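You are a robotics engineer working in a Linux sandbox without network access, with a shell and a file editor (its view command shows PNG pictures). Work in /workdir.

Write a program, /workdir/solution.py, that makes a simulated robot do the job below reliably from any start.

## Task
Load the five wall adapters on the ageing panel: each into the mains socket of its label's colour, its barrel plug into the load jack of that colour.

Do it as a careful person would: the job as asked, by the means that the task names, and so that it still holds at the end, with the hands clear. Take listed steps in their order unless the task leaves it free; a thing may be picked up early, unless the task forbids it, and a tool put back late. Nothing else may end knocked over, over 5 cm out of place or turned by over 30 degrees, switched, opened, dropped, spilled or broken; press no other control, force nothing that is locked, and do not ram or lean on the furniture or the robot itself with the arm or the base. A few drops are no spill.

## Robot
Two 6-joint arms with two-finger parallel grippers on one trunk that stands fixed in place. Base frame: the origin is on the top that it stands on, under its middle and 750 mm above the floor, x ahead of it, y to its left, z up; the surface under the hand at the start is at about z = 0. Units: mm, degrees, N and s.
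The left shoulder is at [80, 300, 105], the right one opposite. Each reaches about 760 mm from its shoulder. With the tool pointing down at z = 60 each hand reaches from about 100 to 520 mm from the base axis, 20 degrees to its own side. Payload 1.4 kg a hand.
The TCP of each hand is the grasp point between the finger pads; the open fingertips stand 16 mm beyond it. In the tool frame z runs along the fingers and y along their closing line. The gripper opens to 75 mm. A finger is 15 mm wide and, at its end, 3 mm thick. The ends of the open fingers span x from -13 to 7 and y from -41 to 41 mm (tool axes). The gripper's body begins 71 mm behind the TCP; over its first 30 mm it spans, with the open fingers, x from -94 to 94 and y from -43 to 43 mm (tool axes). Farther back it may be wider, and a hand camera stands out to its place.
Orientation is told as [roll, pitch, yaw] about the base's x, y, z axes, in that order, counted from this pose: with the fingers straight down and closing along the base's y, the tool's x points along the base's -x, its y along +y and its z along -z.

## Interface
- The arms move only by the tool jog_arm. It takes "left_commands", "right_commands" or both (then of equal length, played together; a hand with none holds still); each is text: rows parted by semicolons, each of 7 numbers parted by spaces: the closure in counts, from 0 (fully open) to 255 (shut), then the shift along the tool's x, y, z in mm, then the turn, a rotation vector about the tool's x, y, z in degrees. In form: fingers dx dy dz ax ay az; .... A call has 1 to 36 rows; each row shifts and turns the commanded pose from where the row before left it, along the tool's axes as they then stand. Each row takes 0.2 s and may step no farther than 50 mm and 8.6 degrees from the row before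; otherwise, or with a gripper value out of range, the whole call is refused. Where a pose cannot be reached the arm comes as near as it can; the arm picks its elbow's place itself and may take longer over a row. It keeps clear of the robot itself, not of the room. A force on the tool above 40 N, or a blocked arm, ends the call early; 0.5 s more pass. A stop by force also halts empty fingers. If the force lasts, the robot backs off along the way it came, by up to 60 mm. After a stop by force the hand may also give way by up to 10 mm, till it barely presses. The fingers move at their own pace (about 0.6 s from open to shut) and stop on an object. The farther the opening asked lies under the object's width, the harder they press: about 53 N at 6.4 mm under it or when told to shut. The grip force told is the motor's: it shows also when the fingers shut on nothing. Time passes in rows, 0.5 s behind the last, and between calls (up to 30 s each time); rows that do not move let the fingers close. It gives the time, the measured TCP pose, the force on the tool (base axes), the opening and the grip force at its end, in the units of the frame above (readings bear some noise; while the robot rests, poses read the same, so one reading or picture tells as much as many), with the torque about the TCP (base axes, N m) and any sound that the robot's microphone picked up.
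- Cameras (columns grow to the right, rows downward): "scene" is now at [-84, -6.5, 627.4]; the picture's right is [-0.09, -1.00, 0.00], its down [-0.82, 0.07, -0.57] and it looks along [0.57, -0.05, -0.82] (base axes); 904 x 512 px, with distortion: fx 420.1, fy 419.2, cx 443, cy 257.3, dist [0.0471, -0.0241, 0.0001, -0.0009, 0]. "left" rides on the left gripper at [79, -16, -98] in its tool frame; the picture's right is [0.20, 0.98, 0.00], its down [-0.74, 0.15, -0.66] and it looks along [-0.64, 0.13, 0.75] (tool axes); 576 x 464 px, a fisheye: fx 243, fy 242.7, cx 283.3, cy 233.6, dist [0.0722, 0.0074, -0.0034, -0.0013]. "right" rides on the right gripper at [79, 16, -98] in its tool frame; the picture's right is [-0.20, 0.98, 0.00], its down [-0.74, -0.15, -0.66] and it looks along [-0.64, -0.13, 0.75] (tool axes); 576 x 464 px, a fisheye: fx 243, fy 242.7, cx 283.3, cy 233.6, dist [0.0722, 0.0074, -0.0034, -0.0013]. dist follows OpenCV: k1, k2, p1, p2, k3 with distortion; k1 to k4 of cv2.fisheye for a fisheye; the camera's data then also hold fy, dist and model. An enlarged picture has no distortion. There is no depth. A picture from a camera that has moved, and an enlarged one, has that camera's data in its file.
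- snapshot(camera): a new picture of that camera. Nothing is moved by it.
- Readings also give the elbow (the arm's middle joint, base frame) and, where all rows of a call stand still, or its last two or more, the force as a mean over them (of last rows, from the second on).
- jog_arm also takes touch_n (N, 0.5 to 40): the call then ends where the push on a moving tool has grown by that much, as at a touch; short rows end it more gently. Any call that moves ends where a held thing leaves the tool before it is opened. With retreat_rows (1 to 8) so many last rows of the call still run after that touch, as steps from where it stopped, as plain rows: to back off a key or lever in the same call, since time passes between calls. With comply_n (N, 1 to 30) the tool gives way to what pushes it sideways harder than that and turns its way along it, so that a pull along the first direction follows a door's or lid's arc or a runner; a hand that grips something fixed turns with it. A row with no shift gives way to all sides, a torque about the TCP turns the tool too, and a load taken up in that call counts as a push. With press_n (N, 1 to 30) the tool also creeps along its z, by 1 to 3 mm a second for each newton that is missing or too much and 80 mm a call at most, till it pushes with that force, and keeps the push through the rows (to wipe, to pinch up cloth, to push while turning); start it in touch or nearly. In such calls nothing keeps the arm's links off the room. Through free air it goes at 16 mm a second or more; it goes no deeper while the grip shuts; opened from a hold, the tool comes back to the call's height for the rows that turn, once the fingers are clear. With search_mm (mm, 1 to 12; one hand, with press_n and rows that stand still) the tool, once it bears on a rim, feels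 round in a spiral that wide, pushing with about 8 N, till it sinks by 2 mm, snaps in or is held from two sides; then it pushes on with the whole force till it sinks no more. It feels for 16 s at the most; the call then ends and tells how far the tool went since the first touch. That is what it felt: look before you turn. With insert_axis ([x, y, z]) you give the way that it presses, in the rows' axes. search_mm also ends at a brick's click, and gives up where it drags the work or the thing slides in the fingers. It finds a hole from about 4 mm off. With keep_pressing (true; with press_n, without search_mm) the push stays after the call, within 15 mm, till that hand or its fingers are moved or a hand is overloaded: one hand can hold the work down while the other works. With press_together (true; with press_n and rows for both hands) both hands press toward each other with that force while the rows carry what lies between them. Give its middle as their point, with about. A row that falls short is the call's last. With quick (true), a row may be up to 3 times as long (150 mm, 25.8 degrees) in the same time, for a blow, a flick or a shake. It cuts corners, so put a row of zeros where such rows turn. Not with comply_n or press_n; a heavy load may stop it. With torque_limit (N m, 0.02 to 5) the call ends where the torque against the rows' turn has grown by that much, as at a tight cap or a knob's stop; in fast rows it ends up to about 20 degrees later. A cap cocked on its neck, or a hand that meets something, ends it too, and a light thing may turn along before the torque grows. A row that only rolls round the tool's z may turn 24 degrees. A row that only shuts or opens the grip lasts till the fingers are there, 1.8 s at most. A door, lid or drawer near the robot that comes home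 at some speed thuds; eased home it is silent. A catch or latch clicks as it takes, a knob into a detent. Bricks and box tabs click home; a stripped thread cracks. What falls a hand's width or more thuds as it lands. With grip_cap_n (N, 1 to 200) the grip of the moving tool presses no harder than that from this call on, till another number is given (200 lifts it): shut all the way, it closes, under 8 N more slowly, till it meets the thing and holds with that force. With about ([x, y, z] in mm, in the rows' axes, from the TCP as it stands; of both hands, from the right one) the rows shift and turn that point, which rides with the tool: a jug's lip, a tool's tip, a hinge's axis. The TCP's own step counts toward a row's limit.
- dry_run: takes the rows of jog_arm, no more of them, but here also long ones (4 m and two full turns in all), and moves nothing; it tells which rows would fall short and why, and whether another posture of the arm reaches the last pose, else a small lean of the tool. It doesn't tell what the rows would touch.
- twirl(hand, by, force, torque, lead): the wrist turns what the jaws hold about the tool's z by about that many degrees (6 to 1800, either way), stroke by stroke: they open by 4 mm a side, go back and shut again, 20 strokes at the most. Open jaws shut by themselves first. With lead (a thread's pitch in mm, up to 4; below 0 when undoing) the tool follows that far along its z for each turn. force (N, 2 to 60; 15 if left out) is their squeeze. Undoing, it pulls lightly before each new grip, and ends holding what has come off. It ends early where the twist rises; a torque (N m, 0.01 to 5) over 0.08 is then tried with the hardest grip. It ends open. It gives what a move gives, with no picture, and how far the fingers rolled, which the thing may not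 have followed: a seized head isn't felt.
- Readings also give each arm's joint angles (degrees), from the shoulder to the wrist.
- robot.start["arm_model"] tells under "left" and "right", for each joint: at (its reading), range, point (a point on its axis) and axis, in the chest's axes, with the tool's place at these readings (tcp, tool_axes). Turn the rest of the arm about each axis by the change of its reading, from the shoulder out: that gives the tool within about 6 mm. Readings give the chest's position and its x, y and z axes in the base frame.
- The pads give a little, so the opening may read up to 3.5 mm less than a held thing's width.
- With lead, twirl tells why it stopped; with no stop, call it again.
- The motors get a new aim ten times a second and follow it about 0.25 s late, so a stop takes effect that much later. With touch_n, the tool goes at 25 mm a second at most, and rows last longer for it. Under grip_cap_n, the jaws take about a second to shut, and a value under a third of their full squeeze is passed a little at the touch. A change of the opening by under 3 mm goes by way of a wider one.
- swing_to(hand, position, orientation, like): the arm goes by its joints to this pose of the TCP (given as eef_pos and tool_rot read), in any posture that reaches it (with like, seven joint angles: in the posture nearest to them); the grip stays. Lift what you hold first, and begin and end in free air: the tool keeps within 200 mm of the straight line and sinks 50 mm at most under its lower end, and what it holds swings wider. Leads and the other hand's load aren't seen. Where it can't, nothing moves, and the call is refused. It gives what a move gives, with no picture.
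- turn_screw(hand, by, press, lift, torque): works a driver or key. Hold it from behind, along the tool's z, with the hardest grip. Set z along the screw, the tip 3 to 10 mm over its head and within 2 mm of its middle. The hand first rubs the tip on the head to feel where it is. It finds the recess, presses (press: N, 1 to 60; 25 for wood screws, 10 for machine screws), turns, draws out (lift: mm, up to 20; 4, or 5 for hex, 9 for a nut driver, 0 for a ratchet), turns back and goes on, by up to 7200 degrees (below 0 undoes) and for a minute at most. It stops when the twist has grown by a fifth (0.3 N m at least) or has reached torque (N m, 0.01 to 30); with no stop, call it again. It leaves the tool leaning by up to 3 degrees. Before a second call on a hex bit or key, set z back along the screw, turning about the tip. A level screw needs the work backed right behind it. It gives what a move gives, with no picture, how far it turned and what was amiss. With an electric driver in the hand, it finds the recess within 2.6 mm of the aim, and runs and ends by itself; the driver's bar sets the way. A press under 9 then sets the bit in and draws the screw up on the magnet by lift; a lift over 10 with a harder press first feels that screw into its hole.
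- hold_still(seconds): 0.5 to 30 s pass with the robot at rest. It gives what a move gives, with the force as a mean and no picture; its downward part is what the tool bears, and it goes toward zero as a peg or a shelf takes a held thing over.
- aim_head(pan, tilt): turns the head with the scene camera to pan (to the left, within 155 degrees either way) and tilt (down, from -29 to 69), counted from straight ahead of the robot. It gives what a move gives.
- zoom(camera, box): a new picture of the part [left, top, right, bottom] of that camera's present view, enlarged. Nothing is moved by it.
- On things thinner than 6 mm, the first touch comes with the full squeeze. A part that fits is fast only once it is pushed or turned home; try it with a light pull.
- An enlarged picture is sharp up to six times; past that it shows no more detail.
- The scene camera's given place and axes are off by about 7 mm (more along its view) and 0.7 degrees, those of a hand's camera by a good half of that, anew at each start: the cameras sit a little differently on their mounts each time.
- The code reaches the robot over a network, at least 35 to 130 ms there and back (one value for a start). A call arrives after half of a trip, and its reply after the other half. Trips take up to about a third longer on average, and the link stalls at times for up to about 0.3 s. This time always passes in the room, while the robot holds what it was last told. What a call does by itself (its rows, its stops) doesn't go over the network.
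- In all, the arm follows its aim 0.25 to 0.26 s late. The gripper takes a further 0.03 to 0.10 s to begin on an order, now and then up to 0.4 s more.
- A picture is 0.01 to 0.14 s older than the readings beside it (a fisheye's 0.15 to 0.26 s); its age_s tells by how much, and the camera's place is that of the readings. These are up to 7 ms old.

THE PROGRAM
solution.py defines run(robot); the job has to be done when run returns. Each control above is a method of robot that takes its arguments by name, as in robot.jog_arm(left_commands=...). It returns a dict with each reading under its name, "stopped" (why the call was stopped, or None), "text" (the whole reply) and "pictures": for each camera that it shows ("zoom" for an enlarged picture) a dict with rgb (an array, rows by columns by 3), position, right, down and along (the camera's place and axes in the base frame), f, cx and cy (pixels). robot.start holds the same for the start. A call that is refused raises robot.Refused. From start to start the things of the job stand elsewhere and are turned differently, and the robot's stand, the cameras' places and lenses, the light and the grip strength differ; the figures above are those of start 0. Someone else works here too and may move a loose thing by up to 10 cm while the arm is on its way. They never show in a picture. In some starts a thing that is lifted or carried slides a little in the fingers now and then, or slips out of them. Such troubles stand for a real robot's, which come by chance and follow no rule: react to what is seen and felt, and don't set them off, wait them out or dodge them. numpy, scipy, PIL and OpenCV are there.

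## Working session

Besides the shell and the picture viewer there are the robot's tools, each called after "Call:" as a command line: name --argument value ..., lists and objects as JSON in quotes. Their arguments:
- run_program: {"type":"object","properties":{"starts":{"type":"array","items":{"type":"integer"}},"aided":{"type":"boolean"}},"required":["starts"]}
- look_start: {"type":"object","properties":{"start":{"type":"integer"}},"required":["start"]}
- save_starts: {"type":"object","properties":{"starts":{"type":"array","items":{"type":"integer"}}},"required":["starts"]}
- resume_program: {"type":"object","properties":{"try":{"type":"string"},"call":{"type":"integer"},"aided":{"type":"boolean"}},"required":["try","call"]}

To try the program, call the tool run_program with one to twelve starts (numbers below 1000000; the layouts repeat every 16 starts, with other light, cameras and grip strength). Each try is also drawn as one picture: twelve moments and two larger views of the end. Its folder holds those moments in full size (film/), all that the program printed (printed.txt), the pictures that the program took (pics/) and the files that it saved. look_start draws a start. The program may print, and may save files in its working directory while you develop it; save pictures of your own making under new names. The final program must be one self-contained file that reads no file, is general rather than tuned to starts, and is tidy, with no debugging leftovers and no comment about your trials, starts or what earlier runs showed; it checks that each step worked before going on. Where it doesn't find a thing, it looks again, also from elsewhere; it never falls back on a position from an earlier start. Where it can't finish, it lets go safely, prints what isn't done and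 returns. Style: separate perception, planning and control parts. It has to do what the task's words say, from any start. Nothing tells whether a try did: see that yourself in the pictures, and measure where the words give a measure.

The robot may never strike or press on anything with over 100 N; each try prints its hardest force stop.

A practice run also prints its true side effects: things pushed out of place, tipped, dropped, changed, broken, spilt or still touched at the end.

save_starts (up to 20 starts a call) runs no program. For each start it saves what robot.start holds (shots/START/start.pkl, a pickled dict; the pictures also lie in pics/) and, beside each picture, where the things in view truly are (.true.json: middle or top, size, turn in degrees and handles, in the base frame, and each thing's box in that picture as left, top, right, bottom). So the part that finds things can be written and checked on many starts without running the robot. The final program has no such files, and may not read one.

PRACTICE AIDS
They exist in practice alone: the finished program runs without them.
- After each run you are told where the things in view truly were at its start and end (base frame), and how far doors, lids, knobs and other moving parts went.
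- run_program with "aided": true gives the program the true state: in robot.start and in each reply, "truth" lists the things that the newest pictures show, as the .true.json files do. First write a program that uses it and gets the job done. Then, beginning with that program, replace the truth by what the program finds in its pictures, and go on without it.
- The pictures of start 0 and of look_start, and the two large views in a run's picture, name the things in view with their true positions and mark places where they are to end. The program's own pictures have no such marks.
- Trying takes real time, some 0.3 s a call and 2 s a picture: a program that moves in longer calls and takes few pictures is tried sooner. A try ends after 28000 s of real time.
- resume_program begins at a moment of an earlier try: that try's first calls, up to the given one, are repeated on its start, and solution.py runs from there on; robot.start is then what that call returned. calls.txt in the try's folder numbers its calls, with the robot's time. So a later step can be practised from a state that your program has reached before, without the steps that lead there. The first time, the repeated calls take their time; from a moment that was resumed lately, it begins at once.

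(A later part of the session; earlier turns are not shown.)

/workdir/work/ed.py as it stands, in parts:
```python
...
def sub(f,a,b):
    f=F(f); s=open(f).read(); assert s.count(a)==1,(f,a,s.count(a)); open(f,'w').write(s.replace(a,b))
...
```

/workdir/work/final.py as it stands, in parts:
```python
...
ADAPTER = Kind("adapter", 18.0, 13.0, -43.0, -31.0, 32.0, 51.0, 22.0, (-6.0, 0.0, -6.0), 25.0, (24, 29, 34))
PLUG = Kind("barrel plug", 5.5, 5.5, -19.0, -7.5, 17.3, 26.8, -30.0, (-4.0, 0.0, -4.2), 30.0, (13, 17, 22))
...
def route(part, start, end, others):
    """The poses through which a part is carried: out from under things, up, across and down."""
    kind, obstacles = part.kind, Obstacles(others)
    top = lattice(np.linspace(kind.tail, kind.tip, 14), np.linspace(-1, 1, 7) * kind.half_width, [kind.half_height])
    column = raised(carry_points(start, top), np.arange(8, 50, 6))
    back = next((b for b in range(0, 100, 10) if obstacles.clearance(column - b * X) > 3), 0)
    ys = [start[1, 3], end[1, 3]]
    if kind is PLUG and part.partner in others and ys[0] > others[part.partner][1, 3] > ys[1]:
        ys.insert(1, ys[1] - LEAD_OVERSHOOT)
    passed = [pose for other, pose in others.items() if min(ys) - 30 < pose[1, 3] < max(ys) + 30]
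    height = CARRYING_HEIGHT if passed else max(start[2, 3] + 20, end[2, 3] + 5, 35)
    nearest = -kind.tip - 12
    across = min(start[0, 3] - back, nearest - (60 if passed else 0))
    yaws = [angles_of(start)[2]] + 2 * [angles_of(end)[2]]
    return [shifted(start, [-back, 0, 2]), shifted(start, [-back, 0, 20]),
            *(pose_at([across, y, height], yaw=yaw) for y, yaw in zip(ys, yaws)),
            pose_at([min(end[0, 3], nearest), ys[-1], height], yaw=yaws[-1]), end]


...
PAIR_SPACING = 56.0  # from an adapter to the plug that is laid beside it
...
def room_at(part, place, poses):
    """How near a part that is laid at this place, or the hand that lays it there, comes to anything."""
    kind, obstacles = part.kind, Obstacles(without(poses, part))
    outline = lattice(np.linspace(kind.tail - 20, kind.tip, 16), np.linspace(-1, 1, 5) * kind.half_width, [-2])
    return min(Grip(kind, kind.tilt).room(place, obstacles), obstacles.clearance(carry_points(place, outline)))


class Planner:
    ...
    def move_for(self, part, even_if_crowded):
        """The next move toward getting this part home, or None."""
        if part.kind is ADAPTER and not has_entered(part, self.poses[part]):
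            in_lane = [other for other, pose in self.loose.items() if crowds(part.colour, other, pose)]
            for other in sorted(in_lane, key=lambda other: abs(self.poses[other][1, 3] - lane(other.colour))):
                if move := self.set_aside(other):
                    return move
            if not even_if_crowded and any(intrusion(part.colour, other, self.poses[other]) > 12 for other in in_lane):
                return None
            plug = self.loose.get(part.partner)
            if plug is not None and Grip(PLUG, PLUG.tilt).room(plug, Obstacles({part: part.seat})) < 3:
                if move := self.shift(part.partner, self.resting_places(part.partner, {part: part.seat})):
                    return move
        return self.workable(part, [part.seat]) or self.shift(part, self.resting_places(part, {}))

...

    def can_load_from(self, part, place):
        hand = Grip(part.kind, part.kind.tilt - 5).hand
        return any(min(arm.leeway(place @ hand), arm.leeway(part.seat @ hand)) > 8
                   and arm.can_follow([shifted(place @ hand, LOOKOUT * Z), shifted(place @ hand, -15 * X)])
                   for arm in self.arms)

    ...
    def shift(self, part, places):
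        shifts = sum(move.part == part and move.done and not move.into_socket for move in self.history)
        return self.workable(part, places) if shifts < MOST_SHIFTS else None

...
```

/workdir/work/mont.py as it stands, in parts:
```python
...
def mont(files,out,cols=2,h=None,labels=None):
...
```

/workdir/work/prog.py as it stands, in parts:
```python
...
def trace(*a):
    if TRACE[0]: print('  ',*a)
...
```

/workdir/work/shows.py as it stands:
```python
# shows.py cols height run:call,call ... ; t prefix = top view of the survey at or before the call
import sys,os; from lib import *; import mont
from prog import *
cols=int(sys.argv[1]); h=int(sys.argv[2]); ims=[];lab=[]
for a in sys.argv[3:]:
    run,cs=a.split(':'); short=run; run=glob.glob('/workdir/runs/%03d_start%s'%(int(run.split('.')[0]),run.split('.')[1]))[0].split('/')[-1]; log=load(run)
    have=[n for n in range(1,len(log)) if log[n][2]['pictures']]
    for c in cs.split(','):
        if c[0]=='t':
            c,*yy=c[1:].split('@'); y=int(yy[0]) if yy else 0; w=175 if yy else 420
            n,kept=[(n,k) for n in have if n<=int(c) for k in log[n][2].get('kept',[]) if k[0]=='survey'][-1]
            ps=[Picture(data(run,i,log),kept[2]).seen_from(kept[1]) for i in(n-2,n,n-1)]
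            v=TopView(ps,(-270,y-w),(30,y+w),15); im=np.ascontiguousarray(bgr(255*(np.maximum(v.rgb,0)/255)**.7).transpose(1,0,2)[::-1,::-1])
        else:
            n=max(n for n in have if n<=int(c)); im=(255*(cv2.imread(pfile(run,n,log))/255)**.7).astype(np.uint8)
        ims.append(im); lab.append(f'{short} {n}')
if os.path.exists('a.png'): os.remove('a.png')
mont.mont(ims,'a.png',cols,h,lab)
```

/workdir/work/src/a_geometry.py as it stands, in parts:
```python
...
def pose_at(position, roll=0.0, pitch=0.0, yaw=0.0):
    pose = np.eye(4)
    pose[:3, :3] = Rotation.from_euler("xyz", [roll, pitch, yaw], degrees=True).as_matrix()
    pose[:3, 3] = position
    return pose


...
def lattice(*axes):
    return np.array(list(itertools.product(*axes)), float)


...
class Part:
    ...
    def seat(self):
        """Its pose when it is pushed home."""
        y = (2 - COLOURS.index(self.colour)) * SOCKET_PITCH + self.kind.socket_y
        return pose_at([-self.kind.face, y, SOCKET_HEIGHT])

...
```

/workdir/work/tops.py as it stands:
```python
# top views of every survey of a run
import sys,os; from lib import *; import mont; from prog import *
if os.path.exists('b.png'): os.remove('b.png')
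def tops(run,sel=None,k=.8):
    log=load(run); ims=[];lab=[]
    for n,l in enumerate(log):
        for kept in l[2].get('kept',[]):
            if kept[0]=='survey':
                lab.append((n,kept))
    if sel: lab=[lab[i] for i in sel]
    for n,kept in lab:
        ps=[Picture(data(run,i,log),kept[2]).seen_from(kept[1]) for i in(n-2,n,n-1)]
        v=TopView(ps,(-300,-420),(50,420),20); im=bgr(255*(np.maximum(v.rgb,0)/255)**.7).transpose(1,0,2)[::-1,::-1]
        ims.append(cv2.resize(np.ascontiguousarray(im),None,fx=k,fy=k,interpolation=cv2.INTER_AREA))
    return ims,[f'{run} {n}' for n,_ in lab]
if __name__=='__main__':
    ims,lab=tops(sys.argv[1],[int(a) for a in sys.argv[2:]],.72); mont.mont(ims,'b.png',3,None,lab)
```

```bash
cd /workdir/work && cat lib.py proxy.py t_plan.py t_sur.py; cat dev_solution.py
```

```text
import pickle,json,glob,cv2,numpy as np
from PIL import Image
def load(run):
    return pickle.load(open(f'/workdir/runs/{run}/log.pkl','rb'))
def pfile(run,n,log=None):
    log=log or load(run)
    fs=sorted(glob.glob(f'/workdir/runs/{run}/pics/*.png'),key=lambda f:int(f.split('/')[-1].split('_')[0]))
    ns=[i for i,l in enumerate(log) if i and l[2]['pictures']]
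    return fs[len(fs)-len(ns)+ns.index(n)]
def data(run,n,log=None):
    log=log or load(run); (c,p),=[(c,p) for c,p in log[n][2]['pictures'].items()][:1]
    d=dict(p); d['rgb']=np.array(Image.open(pfile(run,n,log)).convert('RGB')); return d
def data0(run,c,log=None):
    log=log or load(run); d=dict(log[0][2]['pictures'][c]); d['rgb']=np.array(Image.open(f'/workdir/runs/{run}/pics/000_{c}.png').convert('RGB')); return d
def tname(part): return part.colour+('-label wall adapter' if part.kind.name=='adapter' else '-ring barrel plug')
def bgr(rgb,g=1): return np.ascontiguousarray(np.clip(rgb[...,::-1]*g,0,255).astype(np.uint8))
class Replay:
    class Refused(Exception): pass
    def __init__(s,run):
        s.run=run; s.L=load(run); s.n=0; s.start=dict(s.L[0][2],pictures={c:data0(run,c,s.L) for c in s.L[0][2]['pictures']}); s.truth={}; s.last=s.start
    def trace(s,*a): pass
    def __getattr__(s,name):
        def g(**kw):
            s.n+=1; l=s.L[s.n]; assert l[0]==name,(s.n,l[0],name); r=dict(l[2])
            if r['pictures']:
                r['pictures']={list(r['pictures'])[0]:data(s.run,s.n,s.L)}
                for t in r.get('truth') or []: s.truth[t['name']]=t
            if 'time' in r: s.last=r
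            return r
        return g
import pickle,time,traceback,builtins,copy,re
class Proxy:
    def __init__(s,robot):
        s._r=robot; s.start=robot.start; s.Refused=robot.Refused; s.log=[('start',{},s._slim(robot.start))]; s.truth={}; s.last=robot.start
    def _slim(s,r):
        r=dict(r); r['pictures']={c:{k:v for k,v in p.items() if k!='rgb'} for c,p in r['pictures'].items()}; return r
    def __getattr__(s,n):
        f=getattr(s._r,n)
        def g(**kw):
            try: r=f(**kw)
            except Exception as e:
                s.log.append((n,kw,{'refused':str(e),'pictures':{}})); s.trace('REFUSED',n,e); raise
            s.log.append((n,kw,s._slim(r)))
            if 'time' in r:
                s.last=r
                odd=[l for l in r['text'].split('\n') if not l.startswith(('time','left_','right_','left joints','right joints','chest','head','stops so far'))]
                if odd: s.trace('TEXT',odd)
            if r['pictures']:
                for t in r.get('truth') or []: s.truth[t['name']]=t
            return r
        return g
    def save(s): pickle.dump(s.log,open('log.pkl','wb'))
def wrap(robot,fn):
    import prog
    p=Proxy(robot); t=time.time(); f=open('trace.txt','w')
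    def trace(*a):
        if isinstance(a[0],str) and a[0]=='@': p.log[-1][2].setdefault('kept',[]).append(copy.deepcopy(a[1:])); return
        builtins.print(re.sub(r'\[ ','[',re.sub(' +',' ',' '.join(map(str,(f'[{len(p.log)-1}]',)+a)))),file=f,flush=True)
    def pr(*a): trace('PRINT',*a); builtins.print(*a)
    prog.trace=p.trace=trace; prog.print=pr
    try: fn(p)
    except Exception: pr(traceback.format_exc())
    finally: p.save(); print(f'real {time.time()-t:.0f}s cpu {time.process_time():.0f}s calls {len(p.log)}')
from prog import *; from lib import *; import time,prog,sys
TRACE[0]=False
def nm(P): return next((m for e in(0,1) for q in P.loading_order() if (m:=P.move_for(q,e))),None)
for s in map(int,sys.argv[1:]):
    st=pickle.load(open(f'../shots/{s}/start.pkl','rb')); d=st['pictures']['scene']
    tr={x['name']:x for x in json.load(open(f'../shots/{s}/pics/000_scene.true.json'))['things']}
    p=Picture(d,white_balance(d['rgb'])); cam=search_scene_camera(p); B=p.pose@inv(cam); B=pose_at([427,B[1,3],0])
    class R:
        start=st; Refused=KeyError
        def dry_run(**k): return {'text':''}
    arms=[Worker(R,side,inv(B)) for side in('left','right')]
    poses={q:inv(B)@pose_at(tr[tname(q)]['centre'],yaw=tr[tname(q)]['yaw']+90)@pose_at(-3.5*X) for q in PARTS}
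    seated=set(); out=[]; t=time.time(); hist=[]
    while (m:=nm(Planner(poses,seated,arms,hist))) and len(out)<22:
        g=m.grip; hist.append(m)
        out.append(f"{m.part.colour[0].upper() if m.part.kind is ADAPTER else m.part.colour[0]}{m.arm.side[0]}"+('' if m.into_socket else f'>{m.goal[0,3]:.0f},{m.goal[1,3]:.0f}')+(f'({g.tilt:.0f},{g.slide:.0f},{g.gap:.0f})' if g.oddness else '')+'*'*m.among_leads)
        poses[m.part]=m.goal
        if m.into_socket:
            seated.add(m.part)
            if m.part.kind is ADAPTER:
                q=poses[m.part.partner]; dy=q[1,3]-m.goal[1,3]
                poses[m.part.partner]=pose_at([min(q[0,3]+12,-55),m.goal[1,3]+np.clip(dy*.92,-200,200),5.5],yaw=np.clip(dy*.3,-65,65))
    print(s,round(B[1,3]),len(seated),*out,f'{time.time()-t:.0f}s',flush=True)
# every survey of the given runs against the truth
import sys,prog; from prog import *; from lib import *
def surveys(run):
    log=load(run); truth={}
    for n,l in enumerate(log):
        for t in l[2].get('truth') or []: truth[t['name']]=t
        for kept in l[2].get('kept',[]):
            if kept[0]=='survey': yield n,log,kept,dict(truth)
def shift_of(run):
    log=load(run)
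    for l in log[::-1]:
        for t in l[2].get('truth') or []:
            if t['name'].endswith('wall adapter') and abs(t['centre'][2]-42)<1.5 and abs(t['centre'][0]-397.4)<1.5:
                return pose_at([-429.4,Part(t['name'].split('-')[0],ADAPTER).seat[1,3]-t['centre'][1],0])
def true_pose(B,t,q): return B@pose_at(t['centre'],yaw=t['yaw']+90)
if __name__=='__main__':
    sc={}
    prog.trace=lambda *a: sc.__setitem__(a[1],a[3]) if a[0]=='detect' else None
    E={ADAPTER:[],PLUG:[]}
    for run in sys.argv[1:]:
        B=shift_of(run)
        for n,log,kept,truth in surveys(run):
            ps=[Picture(data(run,i,log),kept[2]).seen_from(kept[1]) for i in(n-2,n-1,n)]
            want=[p for p in PARTS if p not in kept[3]]; sc.clear()
            got=detect_parts(ps,want,kept[3],BENCH_LOW,BENCH_HIGH)
            for q in want:
                T=true_pose(B,truth[tname(q)],q)
                if q not in got: print(run,n,q,'MISSED',sc.get(str(q)),T[:3,3].round(),round(angles_of(T)[2])); continue
                e=twist_between(T,got[q])[[0,1,5]]
                if norm(e[:2])>8 or abs(e[2])>25: print(run,n,q,'OFF',e.round(),sc[str(q)],T[:3,3].round(),round(angles_of(T)[2]),got[q][:2,3].round())
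                else: E[q.kind].append([*abs(e),sc[str(q)]])
    for k,v in E.items(): print(k.name,len(v),'pct 2/50/95',*np.percentile(v,[2,50,95],axis=0))
import sys; sys.path.insert(0,'/workdir/work')
import proxy,prog,shutil
def run(robot):
    shutil.copy('/workdir/work/prog.py','prog_used.py')
    proxy.wrap(robot,prog.run)
```

```bash
cd /workdir/work && python3 shows.py 2 340 13.7:t254,t299 13.9:t254,t305 13.4:t254,t305 13.2:t254,t305 && grep -n "MOVE white" ../runs/013_start{2,3,4,5,6,8,9}/trace.txt | cut -c1-170 | head -30
```

```text
../runs/013_start2/trace.txt:288:[259] MOVE white adapter right [-79. 48.] 16.0 -> [-32. -206.] 0.0 grip 25.0 0.0 8.0 0.0 False
../runs/013_start2/trace.txt:355:[311] MOVE white barrel plug right [-43. -29.] 44.0 -> [-17. -258.] 0.0 grip 30.0 0.0 8.0 0.0 False
../runs/013_start3/trace.txt:298:[261] MOVE white adapter right [-126. 22.] 32.0 -> [-32. -206.] 0.0 grip 25.0 0.0 8.0 0.0 False
../runs/013_start3/trace.txt:360:[310] MOVE white barrel plug right [-79. -44.] 18.0 -> [-17. -258.] 0.0 grip 30.0 0.0 8.0 0.0 False
../runs/013_start4/trace.txt:284:[254] MOVE white adapter right [-123. 29.] -2.0 -> [-32. -206.] 0.0 grip 25.0 0.0 8.0 0.0 False
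../runs/013_start4/trace.txt:339:[302] MOVE white adapter right [-37. -205.] -1.0 -> [-32. -206.] 0.0 grip 30.0 0.0 8.0 0.0 False
../runs/013_start4/trace.txt:373:[328] MOVE white barrel plug right [-105. -56.] -164.0 -> [-160. -200.] -35.0 grip -10.0 -3.0 8.0 180.0 False
../runs/013_start4/trace.txt:386:[338] MOVE white barrel plug right [-105. -57.] 23.0 -> [-130. -200.] 0.0 grip 10.0 0.0 8.0 0.0 False
../runs/013_start4/trace.txt:420:[374] MOVE white barrel plug right [-125. -192.] 171.0 -> [-160. -200.] -35.0 grip -10.0 -3.0 8.0 180.0 True
../runs/013_start4/trace.txt:450:[400] MOVE white barrel plug right [-122. -194.] 10.0 -> [-17. -258.] 0.0 grip 30.0 0.0 8.0 0.0 True
../runs/013_start5/trace.txt:319:[280] MOVE white adapter right [-135. 36.] 20.0 -> [-32. -206.] 0.0 grip 25.0 0.0 8.0 0.0 False
../runs/013_start5/trace.txt:377:[327] MOVE white barrel plug right [-91. -35.] 48.0 -> [-17. -258.] 0.0 grip 30.0 0.0 8.0 0.0 False
../runs/013_start6/trace.txt:301:[263] MOVE white adapter right [-120. 11.] -12.0 -> [-32. -206.] 0.0 grip 25.0 0.0 8.0 0.0 False
../runs/013_start6/trace.txt:395:[337] MOVE white adapter right [-34. -205.] -2.0 -> [-32. -206.] 0.0 grip 30.0 0.0 8.0 0.0 False
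../runs/013_start6/trace.txt:428:[363] MOVE white barrel plug right [-116. -71.] 28.0 -> [-160. -220.] 0.0 grip 0.0 0.0 4.0 0.0 False
../runs/013_start6/trace.txt:468:[392] MOVE white barrel plug right [-116. -72.] 28.0 -> [-160. -220.] 0.0 grip 0.0 0.0 4.0 0.0 False
../runs/013_start6/trace.txt:493:[412] MOVE white barrel plug right [-115. -73.] 28.0 -> [-160. -220.] 0.0 grip -10.0 -3.0 4.0 0.0 False
../runs/013_start6/trace.txt:525:[444] MOVE white barrel plug right [-157. -220.] -60.0 -> [-17. -258.] 0.0 grip 30.0 -3.0 8.0 0.0 True
../runs/013_start6/trace.txt:563:[483] MOVE white barrel plug right [-157. -221.] -60.0 -> [-17. -258.] 0.0 grip 25.0 -3.0 8.0 0.0 True
../runs/013_start6/trace.txt:1035:[932] MOVE white barrel plug right [-141. -194.] -104.0 -> [-130. -200.] 0.0 grip -10.0 0.0 8.0 0.0 True
../runs/013_start6/trace.txt:1055:[964] MOVE white barrel plug right [-128. -198.] -10.0 -> [-17. -258.] 0.0 grip 20.0 0.0 8.0 0.0 True
../runs/013_start8/trace.txt:294:[260] MOVE white adapter right [-116. 30.] 32.0 -> [-32. -206.] 0.0 grip 25.0 0.0 8.0 0.0 False
../runs/013_start8/trace.txt:357:[310] MOVE white barrel plug right [-62. -31.] 50.0 -> [-17. -258.] 0.0 grip 30.0 0.0 8.0 0.0 False
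../runs/013_start9/trace.txt:288:[257] MOVE white adapter right [-74. 36.] -2.0 -> [-32. -206.] 0.0 grip 25.0 0.0 8.0 0.0 False
../runs/013_start9/trace.txt:474:[414] MOVE white barrel plug right [-61. -48.] 26.0 -> [-17. -258.] 0.0 grip 30.0 0.0 8.0 0.0 True
../runs/013_start9/trace.txt:485:[424] MOVE white barrel plug right [-101. 2.] 143.0 -> [-160. -200.] 0.0 grip -10.0 -3.0 4.0 0.0 True
../runs/013_start9/trace.txt:517:[460] MOVE white barrel plug right [-162. -199.] -146.0 -> [-160. -200.] -35.0 grip 0.0 0.0 8.0 180.0 True
../runs/013_start9/trace.txt:528:[470] MOVE white barrel plug right [-161. -200.] -173.0 -> [-160. -200.] -35.0 grip 0.0 0.0 8.0 180.0 True
../runs/013_start9/trace.txt:555:[503] MOVE white barrel plug right [-166. -203.] 6.0 -> [-17. -258.] 0.0 grip 30.0 0.0 8.0 0.0 True
../runs/013_start9/trace.txt:603:[535] MOVE white barrel plug right [-172. -209.] -10.0 -> [-17. -258.] 0.0 grip 25.0 -3.0 8.0 0.0 True
```

View /workdir/work/a.png

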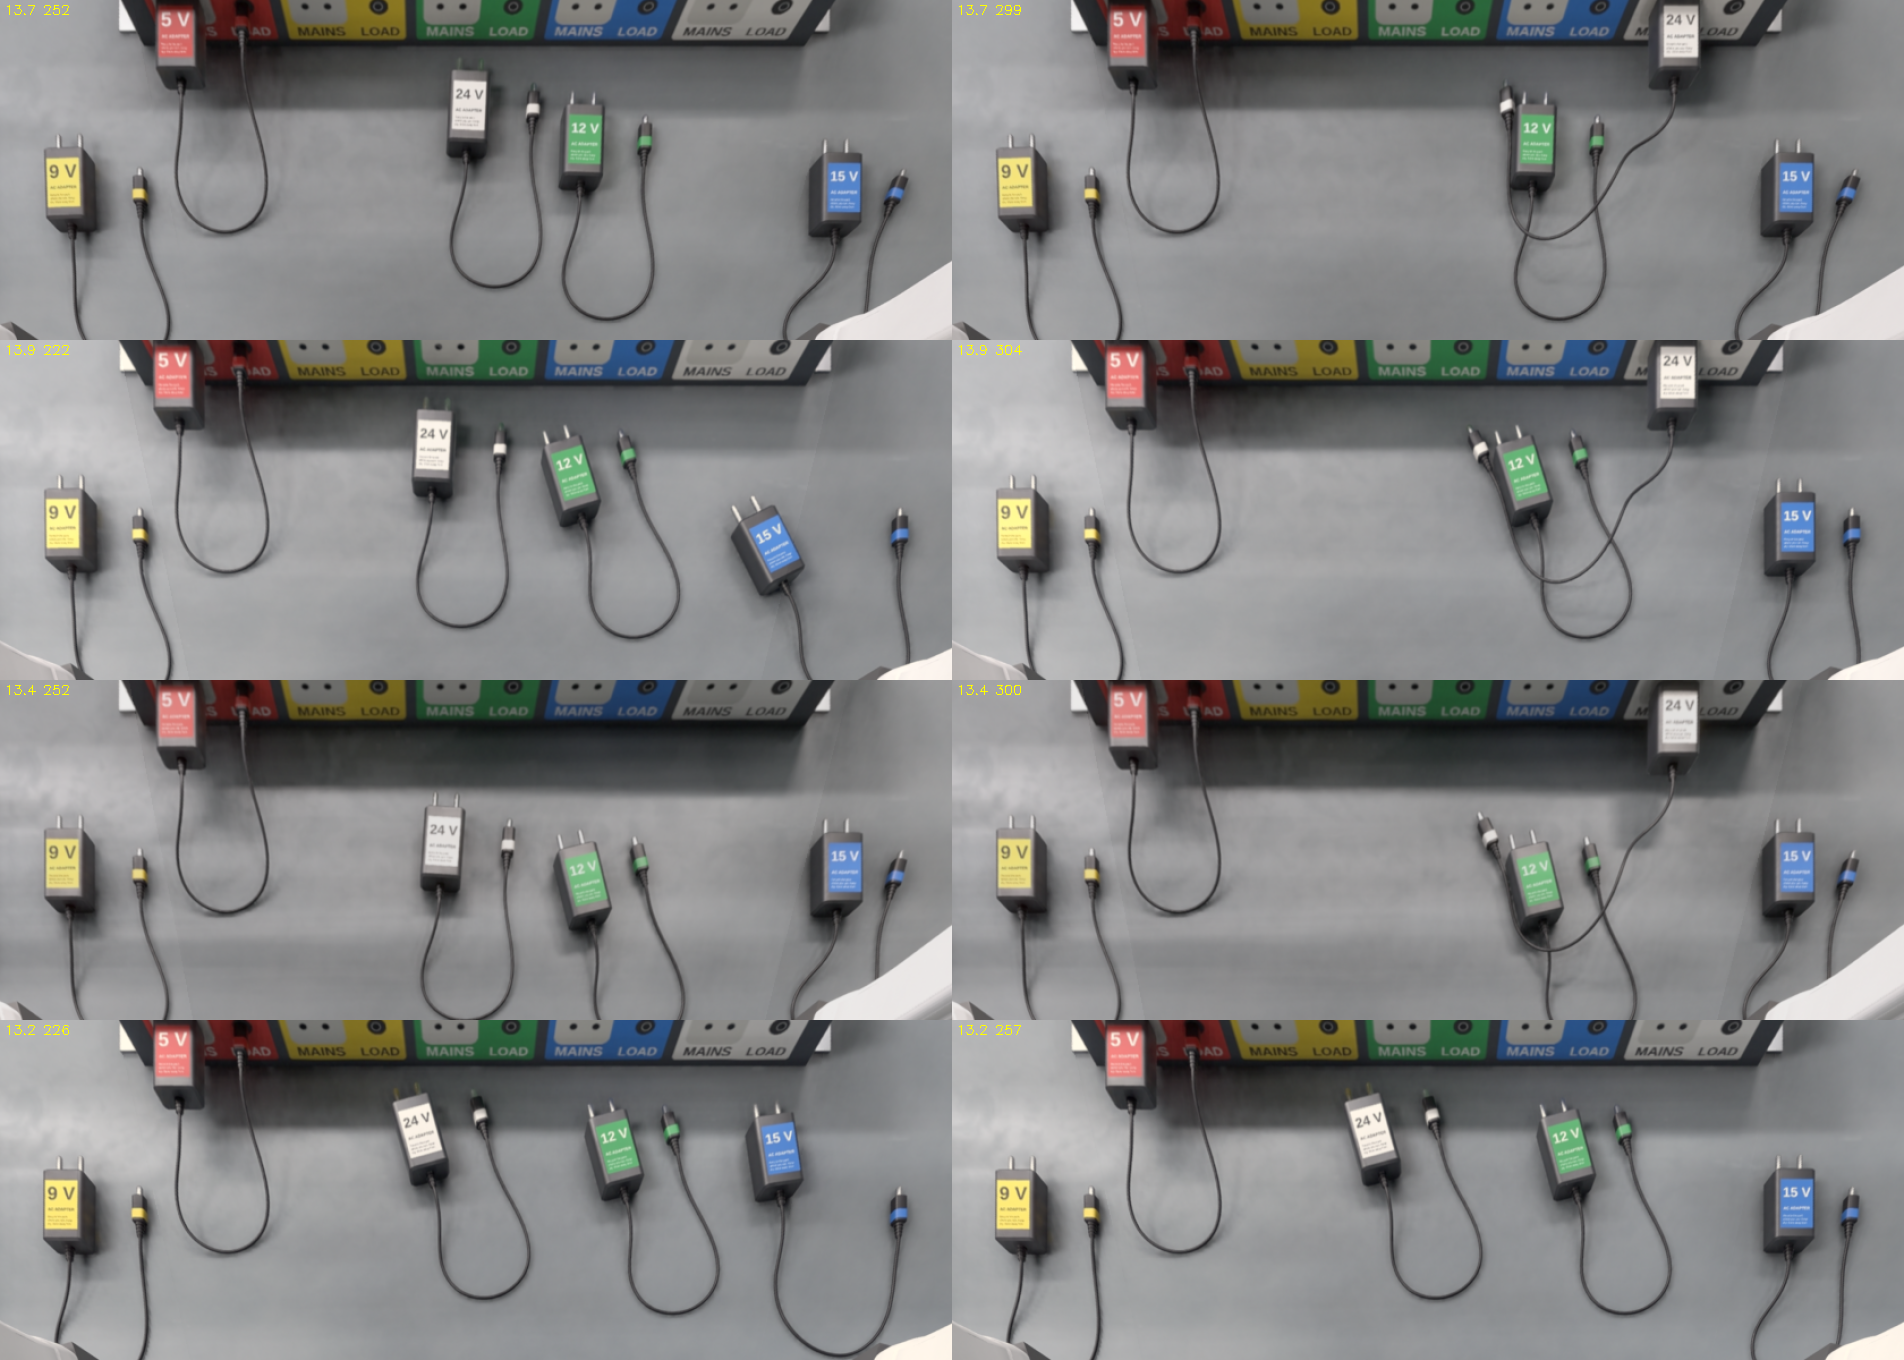

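```bash
cd /workdir/work && cp -r src src_v2 && cat ed.py build.py && cat > /tmp/e1.py <<'E'
from ed import *
sub('e_', '''            plug = self.loose.get(part.partner)
''', '''            plug = self.loose.get(part.partner)
            if plug is not None and plug[1, 3] > part.seat[1, 3] + PAIR_SPACING:
                if move := self.shift(part.partner, self.places_ahead(part.partner)):
                    return move
''')
sub('e_', '''    def can_load_from(''', '''    def places_ahead(self, plug):
        places = (pose_at([x, plug.seat[1, 3] + aside, PLUG.half_height], yaw=-20)
                  for aside, x in lattice((0, 10, -10), (-120, -100)))
        return (place for place in places if room_at(plug, place, self.poses) > 8 and self.can_load_from(plug, place))

    def can_load_from(''')
sub('e_', '''    if kind is PLUG and part.partner in others and ys[0] > others[part.partner][1, 3] > ys[1]:
''', '''    if kind is PLUG and part.partner in others and ys[0] > others[part.partner][1, 3] > ys[1] or kind is ADAPTER and ys[0] > ys[1] + 120:
''')
E
PYTHONPATH=. python3 /tmp/e1.py && python3 build.py && cmp ../solution.py dev_solution.py; python3 t_plan.py 7 9
```

```text
import glob
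def F(f): return glob.glob(f'/workdir/work/src/{f}*')[0]
def sub(f,a,b):
    f=F(f); s=open(f).read(); assert s.count(a)==1,(f,a,s.count(a)); open(f,'w').write(s.replace(a,b))
def between(f,a,b,new):
    f=F(f); s=open(f).read(); i=s.index(a); j=s.index(b,i) if b else len(s); open(f,'w').write(s[:i]+new+s[j:])
import glob,re,sys
src=''.join(open(f).read() for f in sorted(glob.glob('/workdir/work/src/*.py')))
dev=src+'''

TRACE=[True]
def trace(*a):
    if TRACE[0]: print('  ',*a)
np.set_printoptions(precision=2,suppress=True,linewidth=200)
'''
open('/workdir/work/prog.py','w').write(dev)
final=''.join(l for l in src.splitlines(True) if not l.strip().startswith('trace('))
open('/workdir/work/final.py','w').write(final.rstrip()+'\n')
7 -56 10 Yl>-135,360 yl>-135,300 Rl rl br>-135,-380 Br>-135,-320 wr>-120,-258(30,0,4) Wr wr* Gr gr yl>-120,84 Yl yl* Br br* 40s
9 -5 10 Yl>-135,360 yl>-135,300 Rl rl br>-135,-380 Br>-135,-320 wr>-120,-258 Wr wr* Gr gl(35,0,8) yl>-120,84 Yl yl* Br br* 40s
```

Call:
run_program --starts '[7,9]' --aided true

```text
start 7: the program ran to its end; ended at 754 s after 698 calls; force stops 0; side effects: none; picture: runs/014_start7/film.png
truly, at the start (base frame, mm): red-label adapter lead middle [243.0, 110.0, 4.0]; red-label wall adapter middle [339.0, 136.0, 13.0], turned -94.0 degrees; red-ring barrel plug middle [345.0, 78.0, 6.0], turned -94.0 degrees; yellow-label adapter lead middle [219.0, 208.0, 4.0]; yellow-label wall adapter middle [302.0, 263.0, 13.0], turned -76.0 degrees; yellow-ring barrel plug middle [326.0, 209.0, 6.0], turned -76.0 degrees; green-label adapter lead middle [233.0, -175.0, 4.0]; green-label wall adapter middle [328.0, -144.0, 13.0], turned -92.0 degrees; green-ring barrel plug middle [337.0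, -203.0, 6.0], turned -92.0 degrees; blue-label adapter lead middle [253.0, -328.0, 4.0]; blue-label wall adapter middle [352.0, -309.0, 13.0], turned -99.0 degrees; blue-ring barrel plug middle [353.0, -368.0, 6.0], turned -99.0 degrees; white-label adapter lead middle [262.0, -74.0, 4.0]; white-label wall adapter middle [358.0, -44.0, 13.0], turned -92.0 degrees; white-ring barrel plug middle [366.0, -102.0, 6.0], turned -92.0 degrees; green terminal block middle [339.0, 443.0, 19.0], turned 0.0 degrees
truly, at the end (base frame, mm): red-label adapter lead middle [309.0, 169.0, 21.0]; red-label wall adapter middle [397.0, 200.0, 42.0], turned -90.0 degrees; red-ring barrel plug middle [412.0, 148.0, 42.0], turned -90.0 degrees; yellow-label adapter lead middle [308.0, 58.0, 21.0]; yellow-label wall adapter middle [397.0, 86.0, 42.0], turned -90.0 degrees; yellow-ring barrel plug middle [412.0, 34.0, 42.0], turned -90.0 degrees; green-label adapter lead middle [309.0, -58.0, 21.0]; green-label wall adapter middle [397.0, -28.0, 42.0], turned -90.0 degrees; green-ring barrel plug middle [412.0, -80.0, 42.0], turned -90.0 degrees; blue-label adapter lead middle [309.0, -177.0, 20.0]; blue-label wall adapter middle [398.0, -142.0, 42.0], turned -90.0 degrees; blue-ring barrel plug middle [412.0, -194.0, 42.0], turned -90.0 degrees; white-label adapter lead middle [309.0, -289.0, 21.0]; white-label wall adapter middle [398.0, -256.0, 42.0], turned -90.0 degrees; white-ring barrel plug middle [412.0, -308.0, 42.0], turned -90.0 degrees; green terminal block middle [339.0, 443.0, 19.0], turned 0.0 degrees
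All five adapters and their plugs are home.
real 1700s cpu 91s calls 699

start 9: the program ran to its end; ended at 768 s after 720 calls; force stops 0; side effects: none; picture: runs/014_start9/film.png
truly, at the start (base frame, mm): red-label adapter lead middle [231.0, 120.0, 4.0]; red-label wall adapter middle [325.0, 154.0, 13.0], turned -90.0 degrees; red-ring barrel plug middle [335.0, 96.0, 6.0], turned -90.0 degrees; yellow-label adapter lead middle [231.0, 252.0, 4.0]; yellow-label wall adapter middle [317.0, 303.0, 13.0], turned -79.0 degrees; yellow-ring barrel plug middle [338.0, 248.0, 6.0], turned -79.0 degrees; green-label adapter lead middle [253.0, -143.0, 4.0]; green-label wall adapter middle [334.0, -83.0, 13.0], turned -73.0 degrees; green-ring barrel plug middle [361.0, -136.0, 6.0], turned -73.0 degrees; blue-label adapter lead middle [203.0, -329.0, 4.0]; blue-label wall adapter middle [272.0, -257.0, 13.0], turned -63.0 degrees; blue-ring barrel plug middle [308.0, -304.0, 6.0], turned -63.0 degrees; white-label adapter lead middle [262.0, 7.0, 4.0]; white-label wall adapter middle [358.0, 36.0, 13.0], turned -93.0 degrees; white-ring barrel plug middle [365.0, -22.0, 6.0], turned -93.0 degrees; green terminal block middle [339.0, 493.0, 19.0], turned 0.0 degrees
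truly, at the end (base frame, mm): red-label adapter lead middle [309.0, 219.0, 21.0]; red-label wall adapter middle [397.0, 250.0, 42.0], turned -90.0 degrees; red-ring barrel plug middle [412.0, 198.0, 42.0], turned -90.0 degrees; yellow-label adapter lead middle [308.0, 109.0, 22.0]; yellow-label wall adapter middle [397.0, 136.0, 42.0], turned -90.0 degrees; yellow-ring barrel plug middle [412.0, 84.0, 42.0], turned -90.0 degrees; green-label adapter lead middle [309.0, -8.0, 21.0]; green-label wall adapter middle [397.0, 22.0, 42.0], turned -90.0 degrees; green-ring barrel plug middle [412.0, -30.0, 42.0], turned -90.0 degrees; blue-label adapter lead middle [309.0, -128.0, 21.0]; blue-label wall adapter middle [397.0, -92.0, 42.0], turned -90.0 degrees; blue-ring barrel plug middle [412.0, -144.0, 42.0], turned -90.0 degrees; white-label adapter lead middle [308.0, -236.0, 20.0]; white-label wall adapter middle [397.0, -206.0, 42.0], turned -90.0 degrees; white-ring barrel plug middle [412.0, -258.0, 42.0], turned -90.0 degrees; green terminal block middle [339.0, 493.0, 19.0], turned 0.0 degrees
Setback: the right arm was held up: stopped in row 9 (right hand): the held thing left the tool; the commanded pose is now the measured one.
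All five adapters and their plugs are home.
real 1733s cpu 96s calls 721
```

```bash
cd /workdir/work && for s in 7 9; do grep "MOVE\|NOTE\|PRINT" ../runs/014_start$s/trace.txt | tail -n +7 | sed 's/barrel //; s/\.0 / /g; s/\. / /g; s/\.\]/]/g; s/MOVE //' | cut -c1-120; done; python3 - <<'E'
import sys; sys.argv=['x']
from tops import *
ims=[];lab=[]
for r in ('014_start7','014_start9'):
    a,b=tops(r,None,.7); ims+=a[7:16]; lab+=[x[-10:] for x in b[7:16]]
mont.mont(ims,'b.png',3,None,lab)
E
```

```text
[258] white plug right [-63 -52] 2 -> [-120 -258] -20 grip 20 0 4 0 False
[288] white adapter right [-74 5] 2 -> [-32 -206] 0 grip 25 0 8 0 False
[339] white plug right [-144 -247] 42 -> [-17 -258] 0 grip 30 0 8 0 True
[390] green adapter right [-104 -94] 0 -> [-32 22] 0 grip 25 0 8 0 False
[442] green plug right [-91 -147] -34 -> [-17 -30] 0 grip 30 0 8 0 False
[483] yellow plug left [-140 298] -2 -> [-120 84] -20 grip 30 0 8 0 False
[513] yellow adapter left [-139 355] 8 -> [-32 136] 0 grip 25 0 8 0 False
[560] yellow plug left [-124 103] -10 -> [-17 84] 0 grip 30 0 8 0 True
[608] blue adapter right [-142 -320] 0 -> [-32 -92] 0 grip 25 0 8 0 False
[657] blue plug right [-146 -330] -82 -> [-17 -144] 0 grip 30 0 8 0 False
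[698] PRINT All five adapters and their plugs are home.
[267] white plug right [-64 -24] -8 -> [-120 -258] -20 grip 30 0 8 0 False
[297] white adapter right [-72 24] 24 -> [-32 -206] 0 grip 25 0 8 0 False
[347] white plug right [-134 -248] 42 -> [-17 -258] 0 grip 30 0 8 0 True
[392] green adapter right [-98 -86] 16 -> [-32 22] 0 grip 25 0 8 0 False
[409] PRINT Setback: the right arm was held up: stopped in row 9 (right hand): the held thing left the tool; the command
[418] green adapter right [-104 -38] 10 -> [-32 22] 0 grip 30 0 8 0 False
[473] green plug right [-69 -131] -24 -> [-17 -30] 0 grip 30 0 8 0 False
[514] yellow plug left [-139 297] -4 -> [-120 84] -20 grip 30 0 8 0 False
[544] yellow adapter left [-138 354] 8 -> [-32 136] 0 grip 25 0 8 0 False
[591] yellow plug left [-120 94] -20 -> [-17 84] 0 grip 30 0 8 0 True
[633] blue adapter right [-142 -320] 2 -> [-32 -92] 0 grip 25 0 8 0 False
[679] blue plug right [-143 -330] -84 -> [-17 -144] 0 grip 30 0 8 0 False
[720] PRINT All five adapters and their plugs are home.
```

View /workdir/work/b.png

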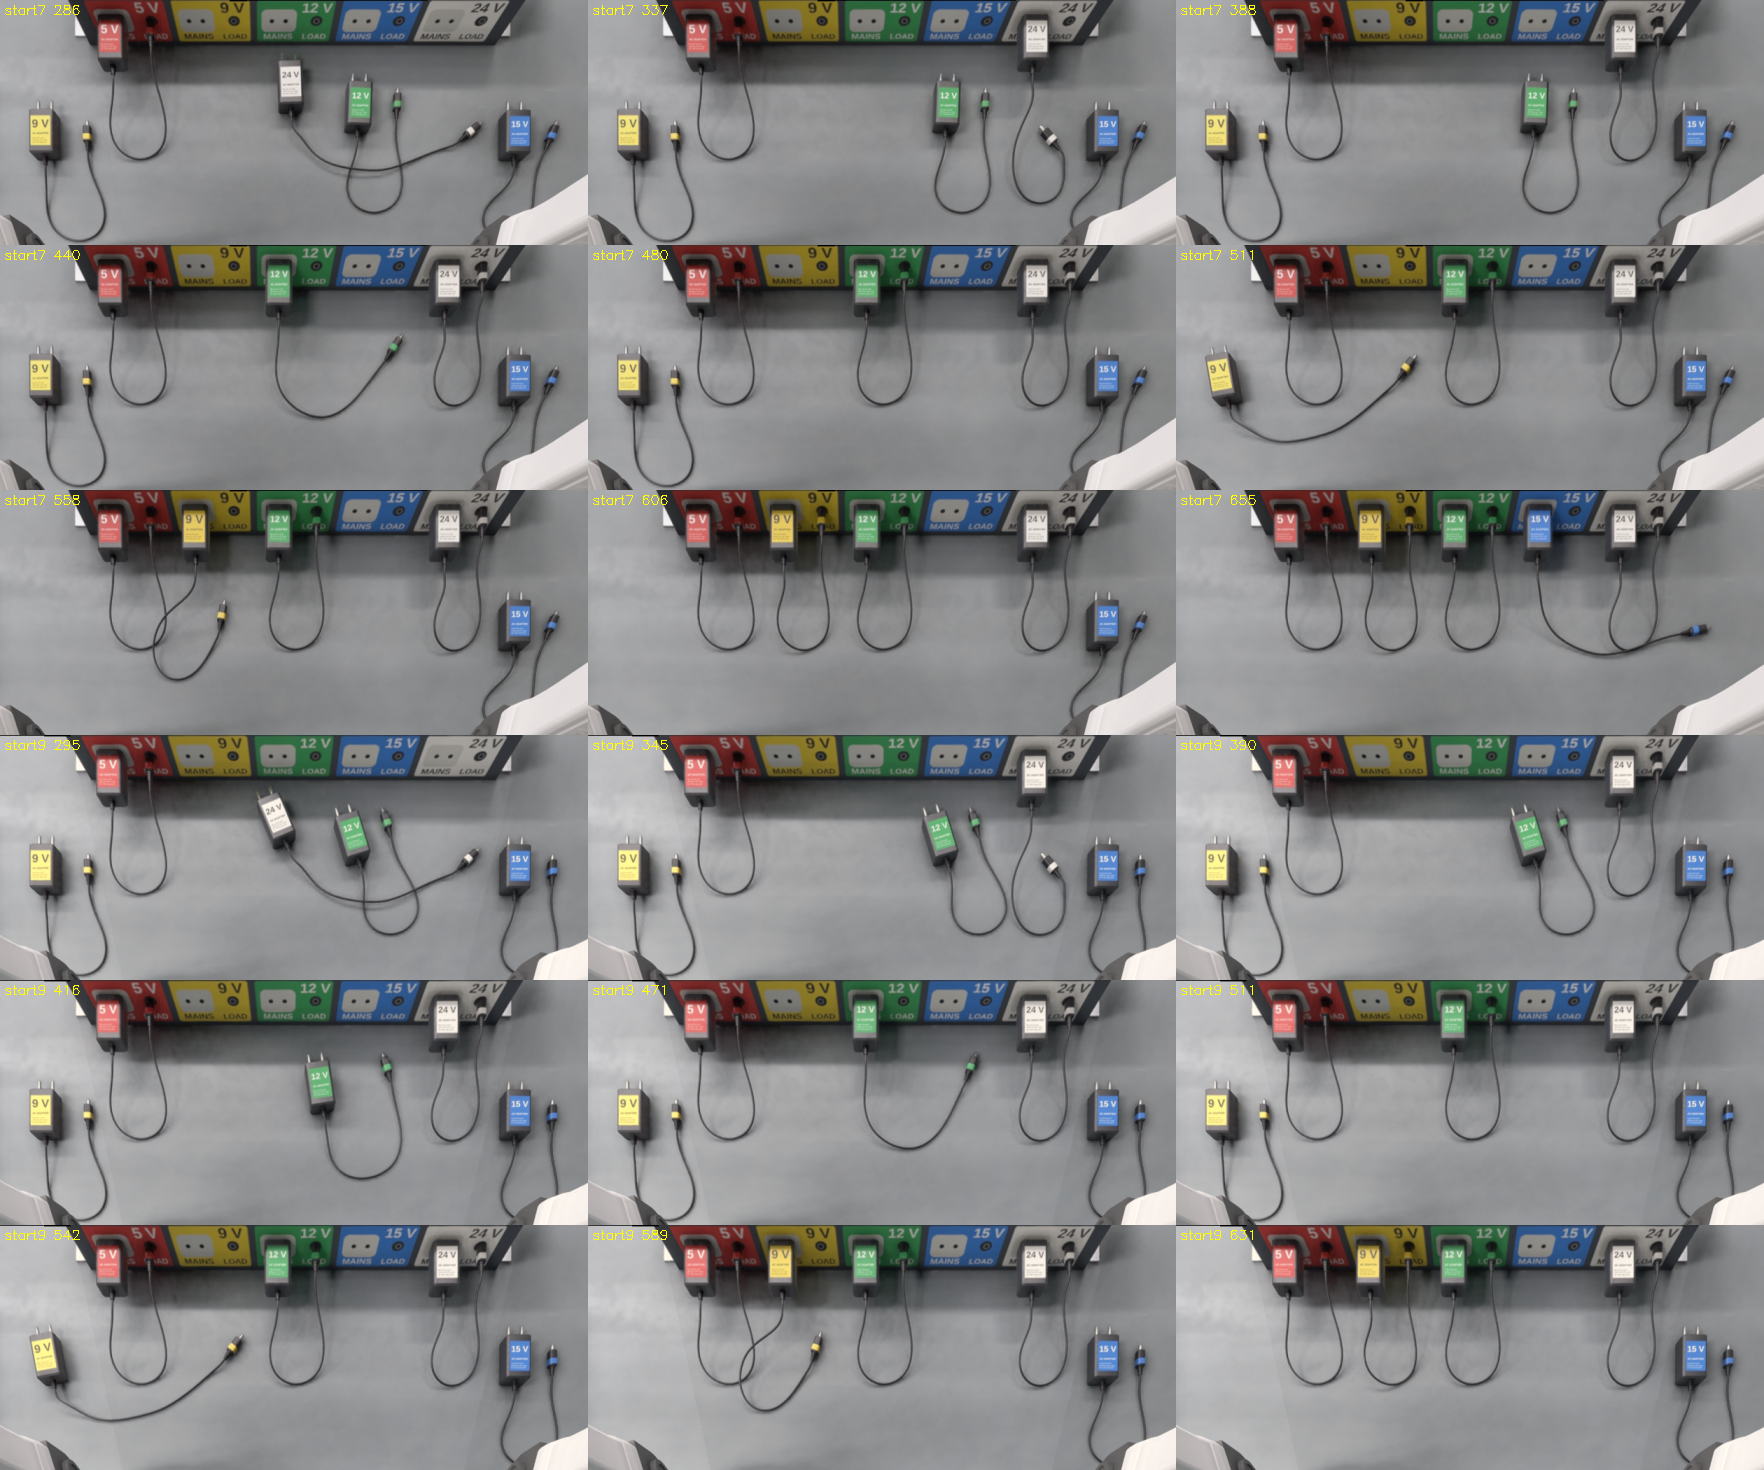

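```bash
cd /workdir/work && cat > t_w.py <<'E'
import re,glob,numpy as np,sys
W={'adapter':[],'plug':[]}
for f in sorted(glob.glob('../runs/01[2-9]_*/trace.txt')):
    k=None
    for l in open(f):
        if 'MOVE' in l: k='plug' if 'plug' in l else 'adapter'
        m=re.match(r'\[(\d+)\] width ([\d.]+)',l)
        if m: W[k].append((float(m[2]),f[8:19].strip('/'),m[1]))
for k,v in W.items():
    v.sort(); print(k,len(v),np.percentile([x[0] for x in v],[5,25,50,75,95]),v[:4],v[-8:])
E
python3 t_w.py; grep -h "out of reach\|left the tool" ../runs/01[2-4]*/trace.txt | grep TEXT | cut -c1-260 | head; grep -B12 "left the tool" ../runs/013_start5/trace.txt | grep "MOVE\|width\|left the" | cut -c1-150; cat t_plug2.py | head -30
```

```text
adapter 101 [35.1 35.2 35.3 35.4 35.6] [(34.8, '012_start2', '575'), (34.9, '013_start2', '280'), (34.9, '013_start6', '111'), (34.9, '013_start8', '464')] [(35.5, '014_start7', '239'), (35.5, '014_start7', '300'), (35.6, '012_start0', '115'), (35.6, '012_start2', '139'), (35.6, '012_start2', '53'), (35.7, '012_start0', '50'), (35.7, '014_start9', '309'), (35.7, '014_start9', '436')]
plug 109 [ 9.54  9.7   9.8  10.   10.2 ] [(9.4, '013_start9', '386'), (9.5, '012_start12', '257'), (9.5, '013_start2', '168'), (9.5, '013_start4', '159')] [(10.2, '013_start8', '687'), (10.2, '013_start9', '441'), (10.2, '014_start7', '208'), (10.3, '013_start7', '523'), (13.0, '013_start8', '556'), (13.4, '013_start8', '598'), (13.5, '013_start6', '404'), (13.6, '013_start6', '384')]
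[62] TEXT ["left hand out of reach, approached as far as the arm can: row 3 (row 3: the arm would meet the robot's body; short by 8.0 mm and 0.0 degrees)"]
[219] TEXT ["right hand out of reach, approached as far as the arm can: row 5 (row 5: the arm would meet the robot's body; short by 8.0 mm and 0.0 degrees)"]
[116] TEXT ['stopped in row 7 (left hand): the held thing left the tool; the commanded pose is now the measured one']
[466] TEXT ["right hand out of reach, approached as far as the arm can: row 16 (row 16: the arm would meet the robot's body; short by 3.0 mm and 3.0 degrees)"]
[502] TEXT ["right hand out of reach, approached as far as the arm can: row 16 (row 16: the arm would meet the robot's body; short by 3.0 mm and 3.0 degrees)"]
[409] TEXT ['stopped in row 9 (right hand): the held thing left the tool; the commanded pose is now the measured one']
[111] width 35.4
[116] TEXT ['stopped in row 7 (left hand): the held thing left the tool; the commanded pose is now the measured one']
[116] PRINT Setback: the left arm was held up: stopped in row 7 (left hand): the held thing left the tool; the commanded pose is now the measured one.
from prog import *; from lib import *; import mont
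P=pickle.load(open('plug.pkl','rb'))
def section(n,a,N=48):
    t=np.linspace(0,2*np.pi,N,endpoint=False)+1e-3; d=np.c_[0*t,np.sin(t),np.cos(t)]
    p=d*a/((abs(d)**n).sum(1,keepdims=True))**(1/n); nr=np.sign(p)*abs(p)**(n-1); return p,nr/norm(nr,axis=1,keepdims=True)
def outline(eye,n=4,a=5.6,h=4):
    p,nr=section(n,a); e=eye*[0,1,1]; e=e/norm(e); vis=nr@e>0.35
    rows=[(q+h*s*X,np.cross(X,m),-s*X,PAINT['red']) for q,m in zip(p[vis],nr[vis]) for s in(1,-1) if q[2]>-2]
    p,nr=section(n,a,360)
    for s in(1,-1):
        o=s*np.cross(X,e); q=p[(p@o).argmax()]; rows+=edge(q-3*X,q+3*X,-o,'red',6)
    return np.array(rows,float)
def draw(p,pose,o):
    c=p.project(pose[:3,3]); im=cv2.resize(bgr(np.sqrt(np.maximum(p.rgb,0)/255)*255),None,fx=2,fy=2,interpolation=cv2.INTER_CUBIC)
    q,_=section(4,5.5)
    for pts,col in((o[:,0],(0,255,0)),(q+14.5*X,(255,255,0)),(q-7.5*X,(255,0,255)),(section(2,2.75,16)[0]+24.5*X,(0,255,255)),(section(2,2.5,16)[0]-20.5*X,(0,255,255))):
        for u in p.project(carry_points(pose,pts)): cv2.circle(im,tuple(((u+.5)*2).astype(int)),1,col,-1)
    x,y=(c*2).astype(int); return im[max(y-330,0):y+330,max(x-330,0):x+330]
ims=[]
for n,g in((146,pose_at([-68,81,5.5],yaw=-33)),(150,pose_at([-68,81,5.5],yaw=-33)),(155,pose_at([-68,81,5.5],yaw=-33)),(158,pose_at([-68,81,5.5],yaw=-44)),(164,pose_at([-29,201,42])),(247,pose_at([-17,198.3,42.4]))):
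    p=P[n]; o=outline((inv(g)@p.pose)[:3,3]); f=fit_outline([p],o,g,(3,3,.3,.1,.1,1),(3,2,1,1)); print(n,f.matched,f.share,f.pose[:3,3],angles_of(f.pose)); ims.append(draw(p,f.pose,o))
mont.mont(ims,'a.png',3)
f=fit_outline([P[142]],mark_outline(PARTS[0]),PARTS[0].seat,(5,5,5,3,3,3),(3,2,1)); print(f.pose[:3,3],angles_of(f.pose))
```

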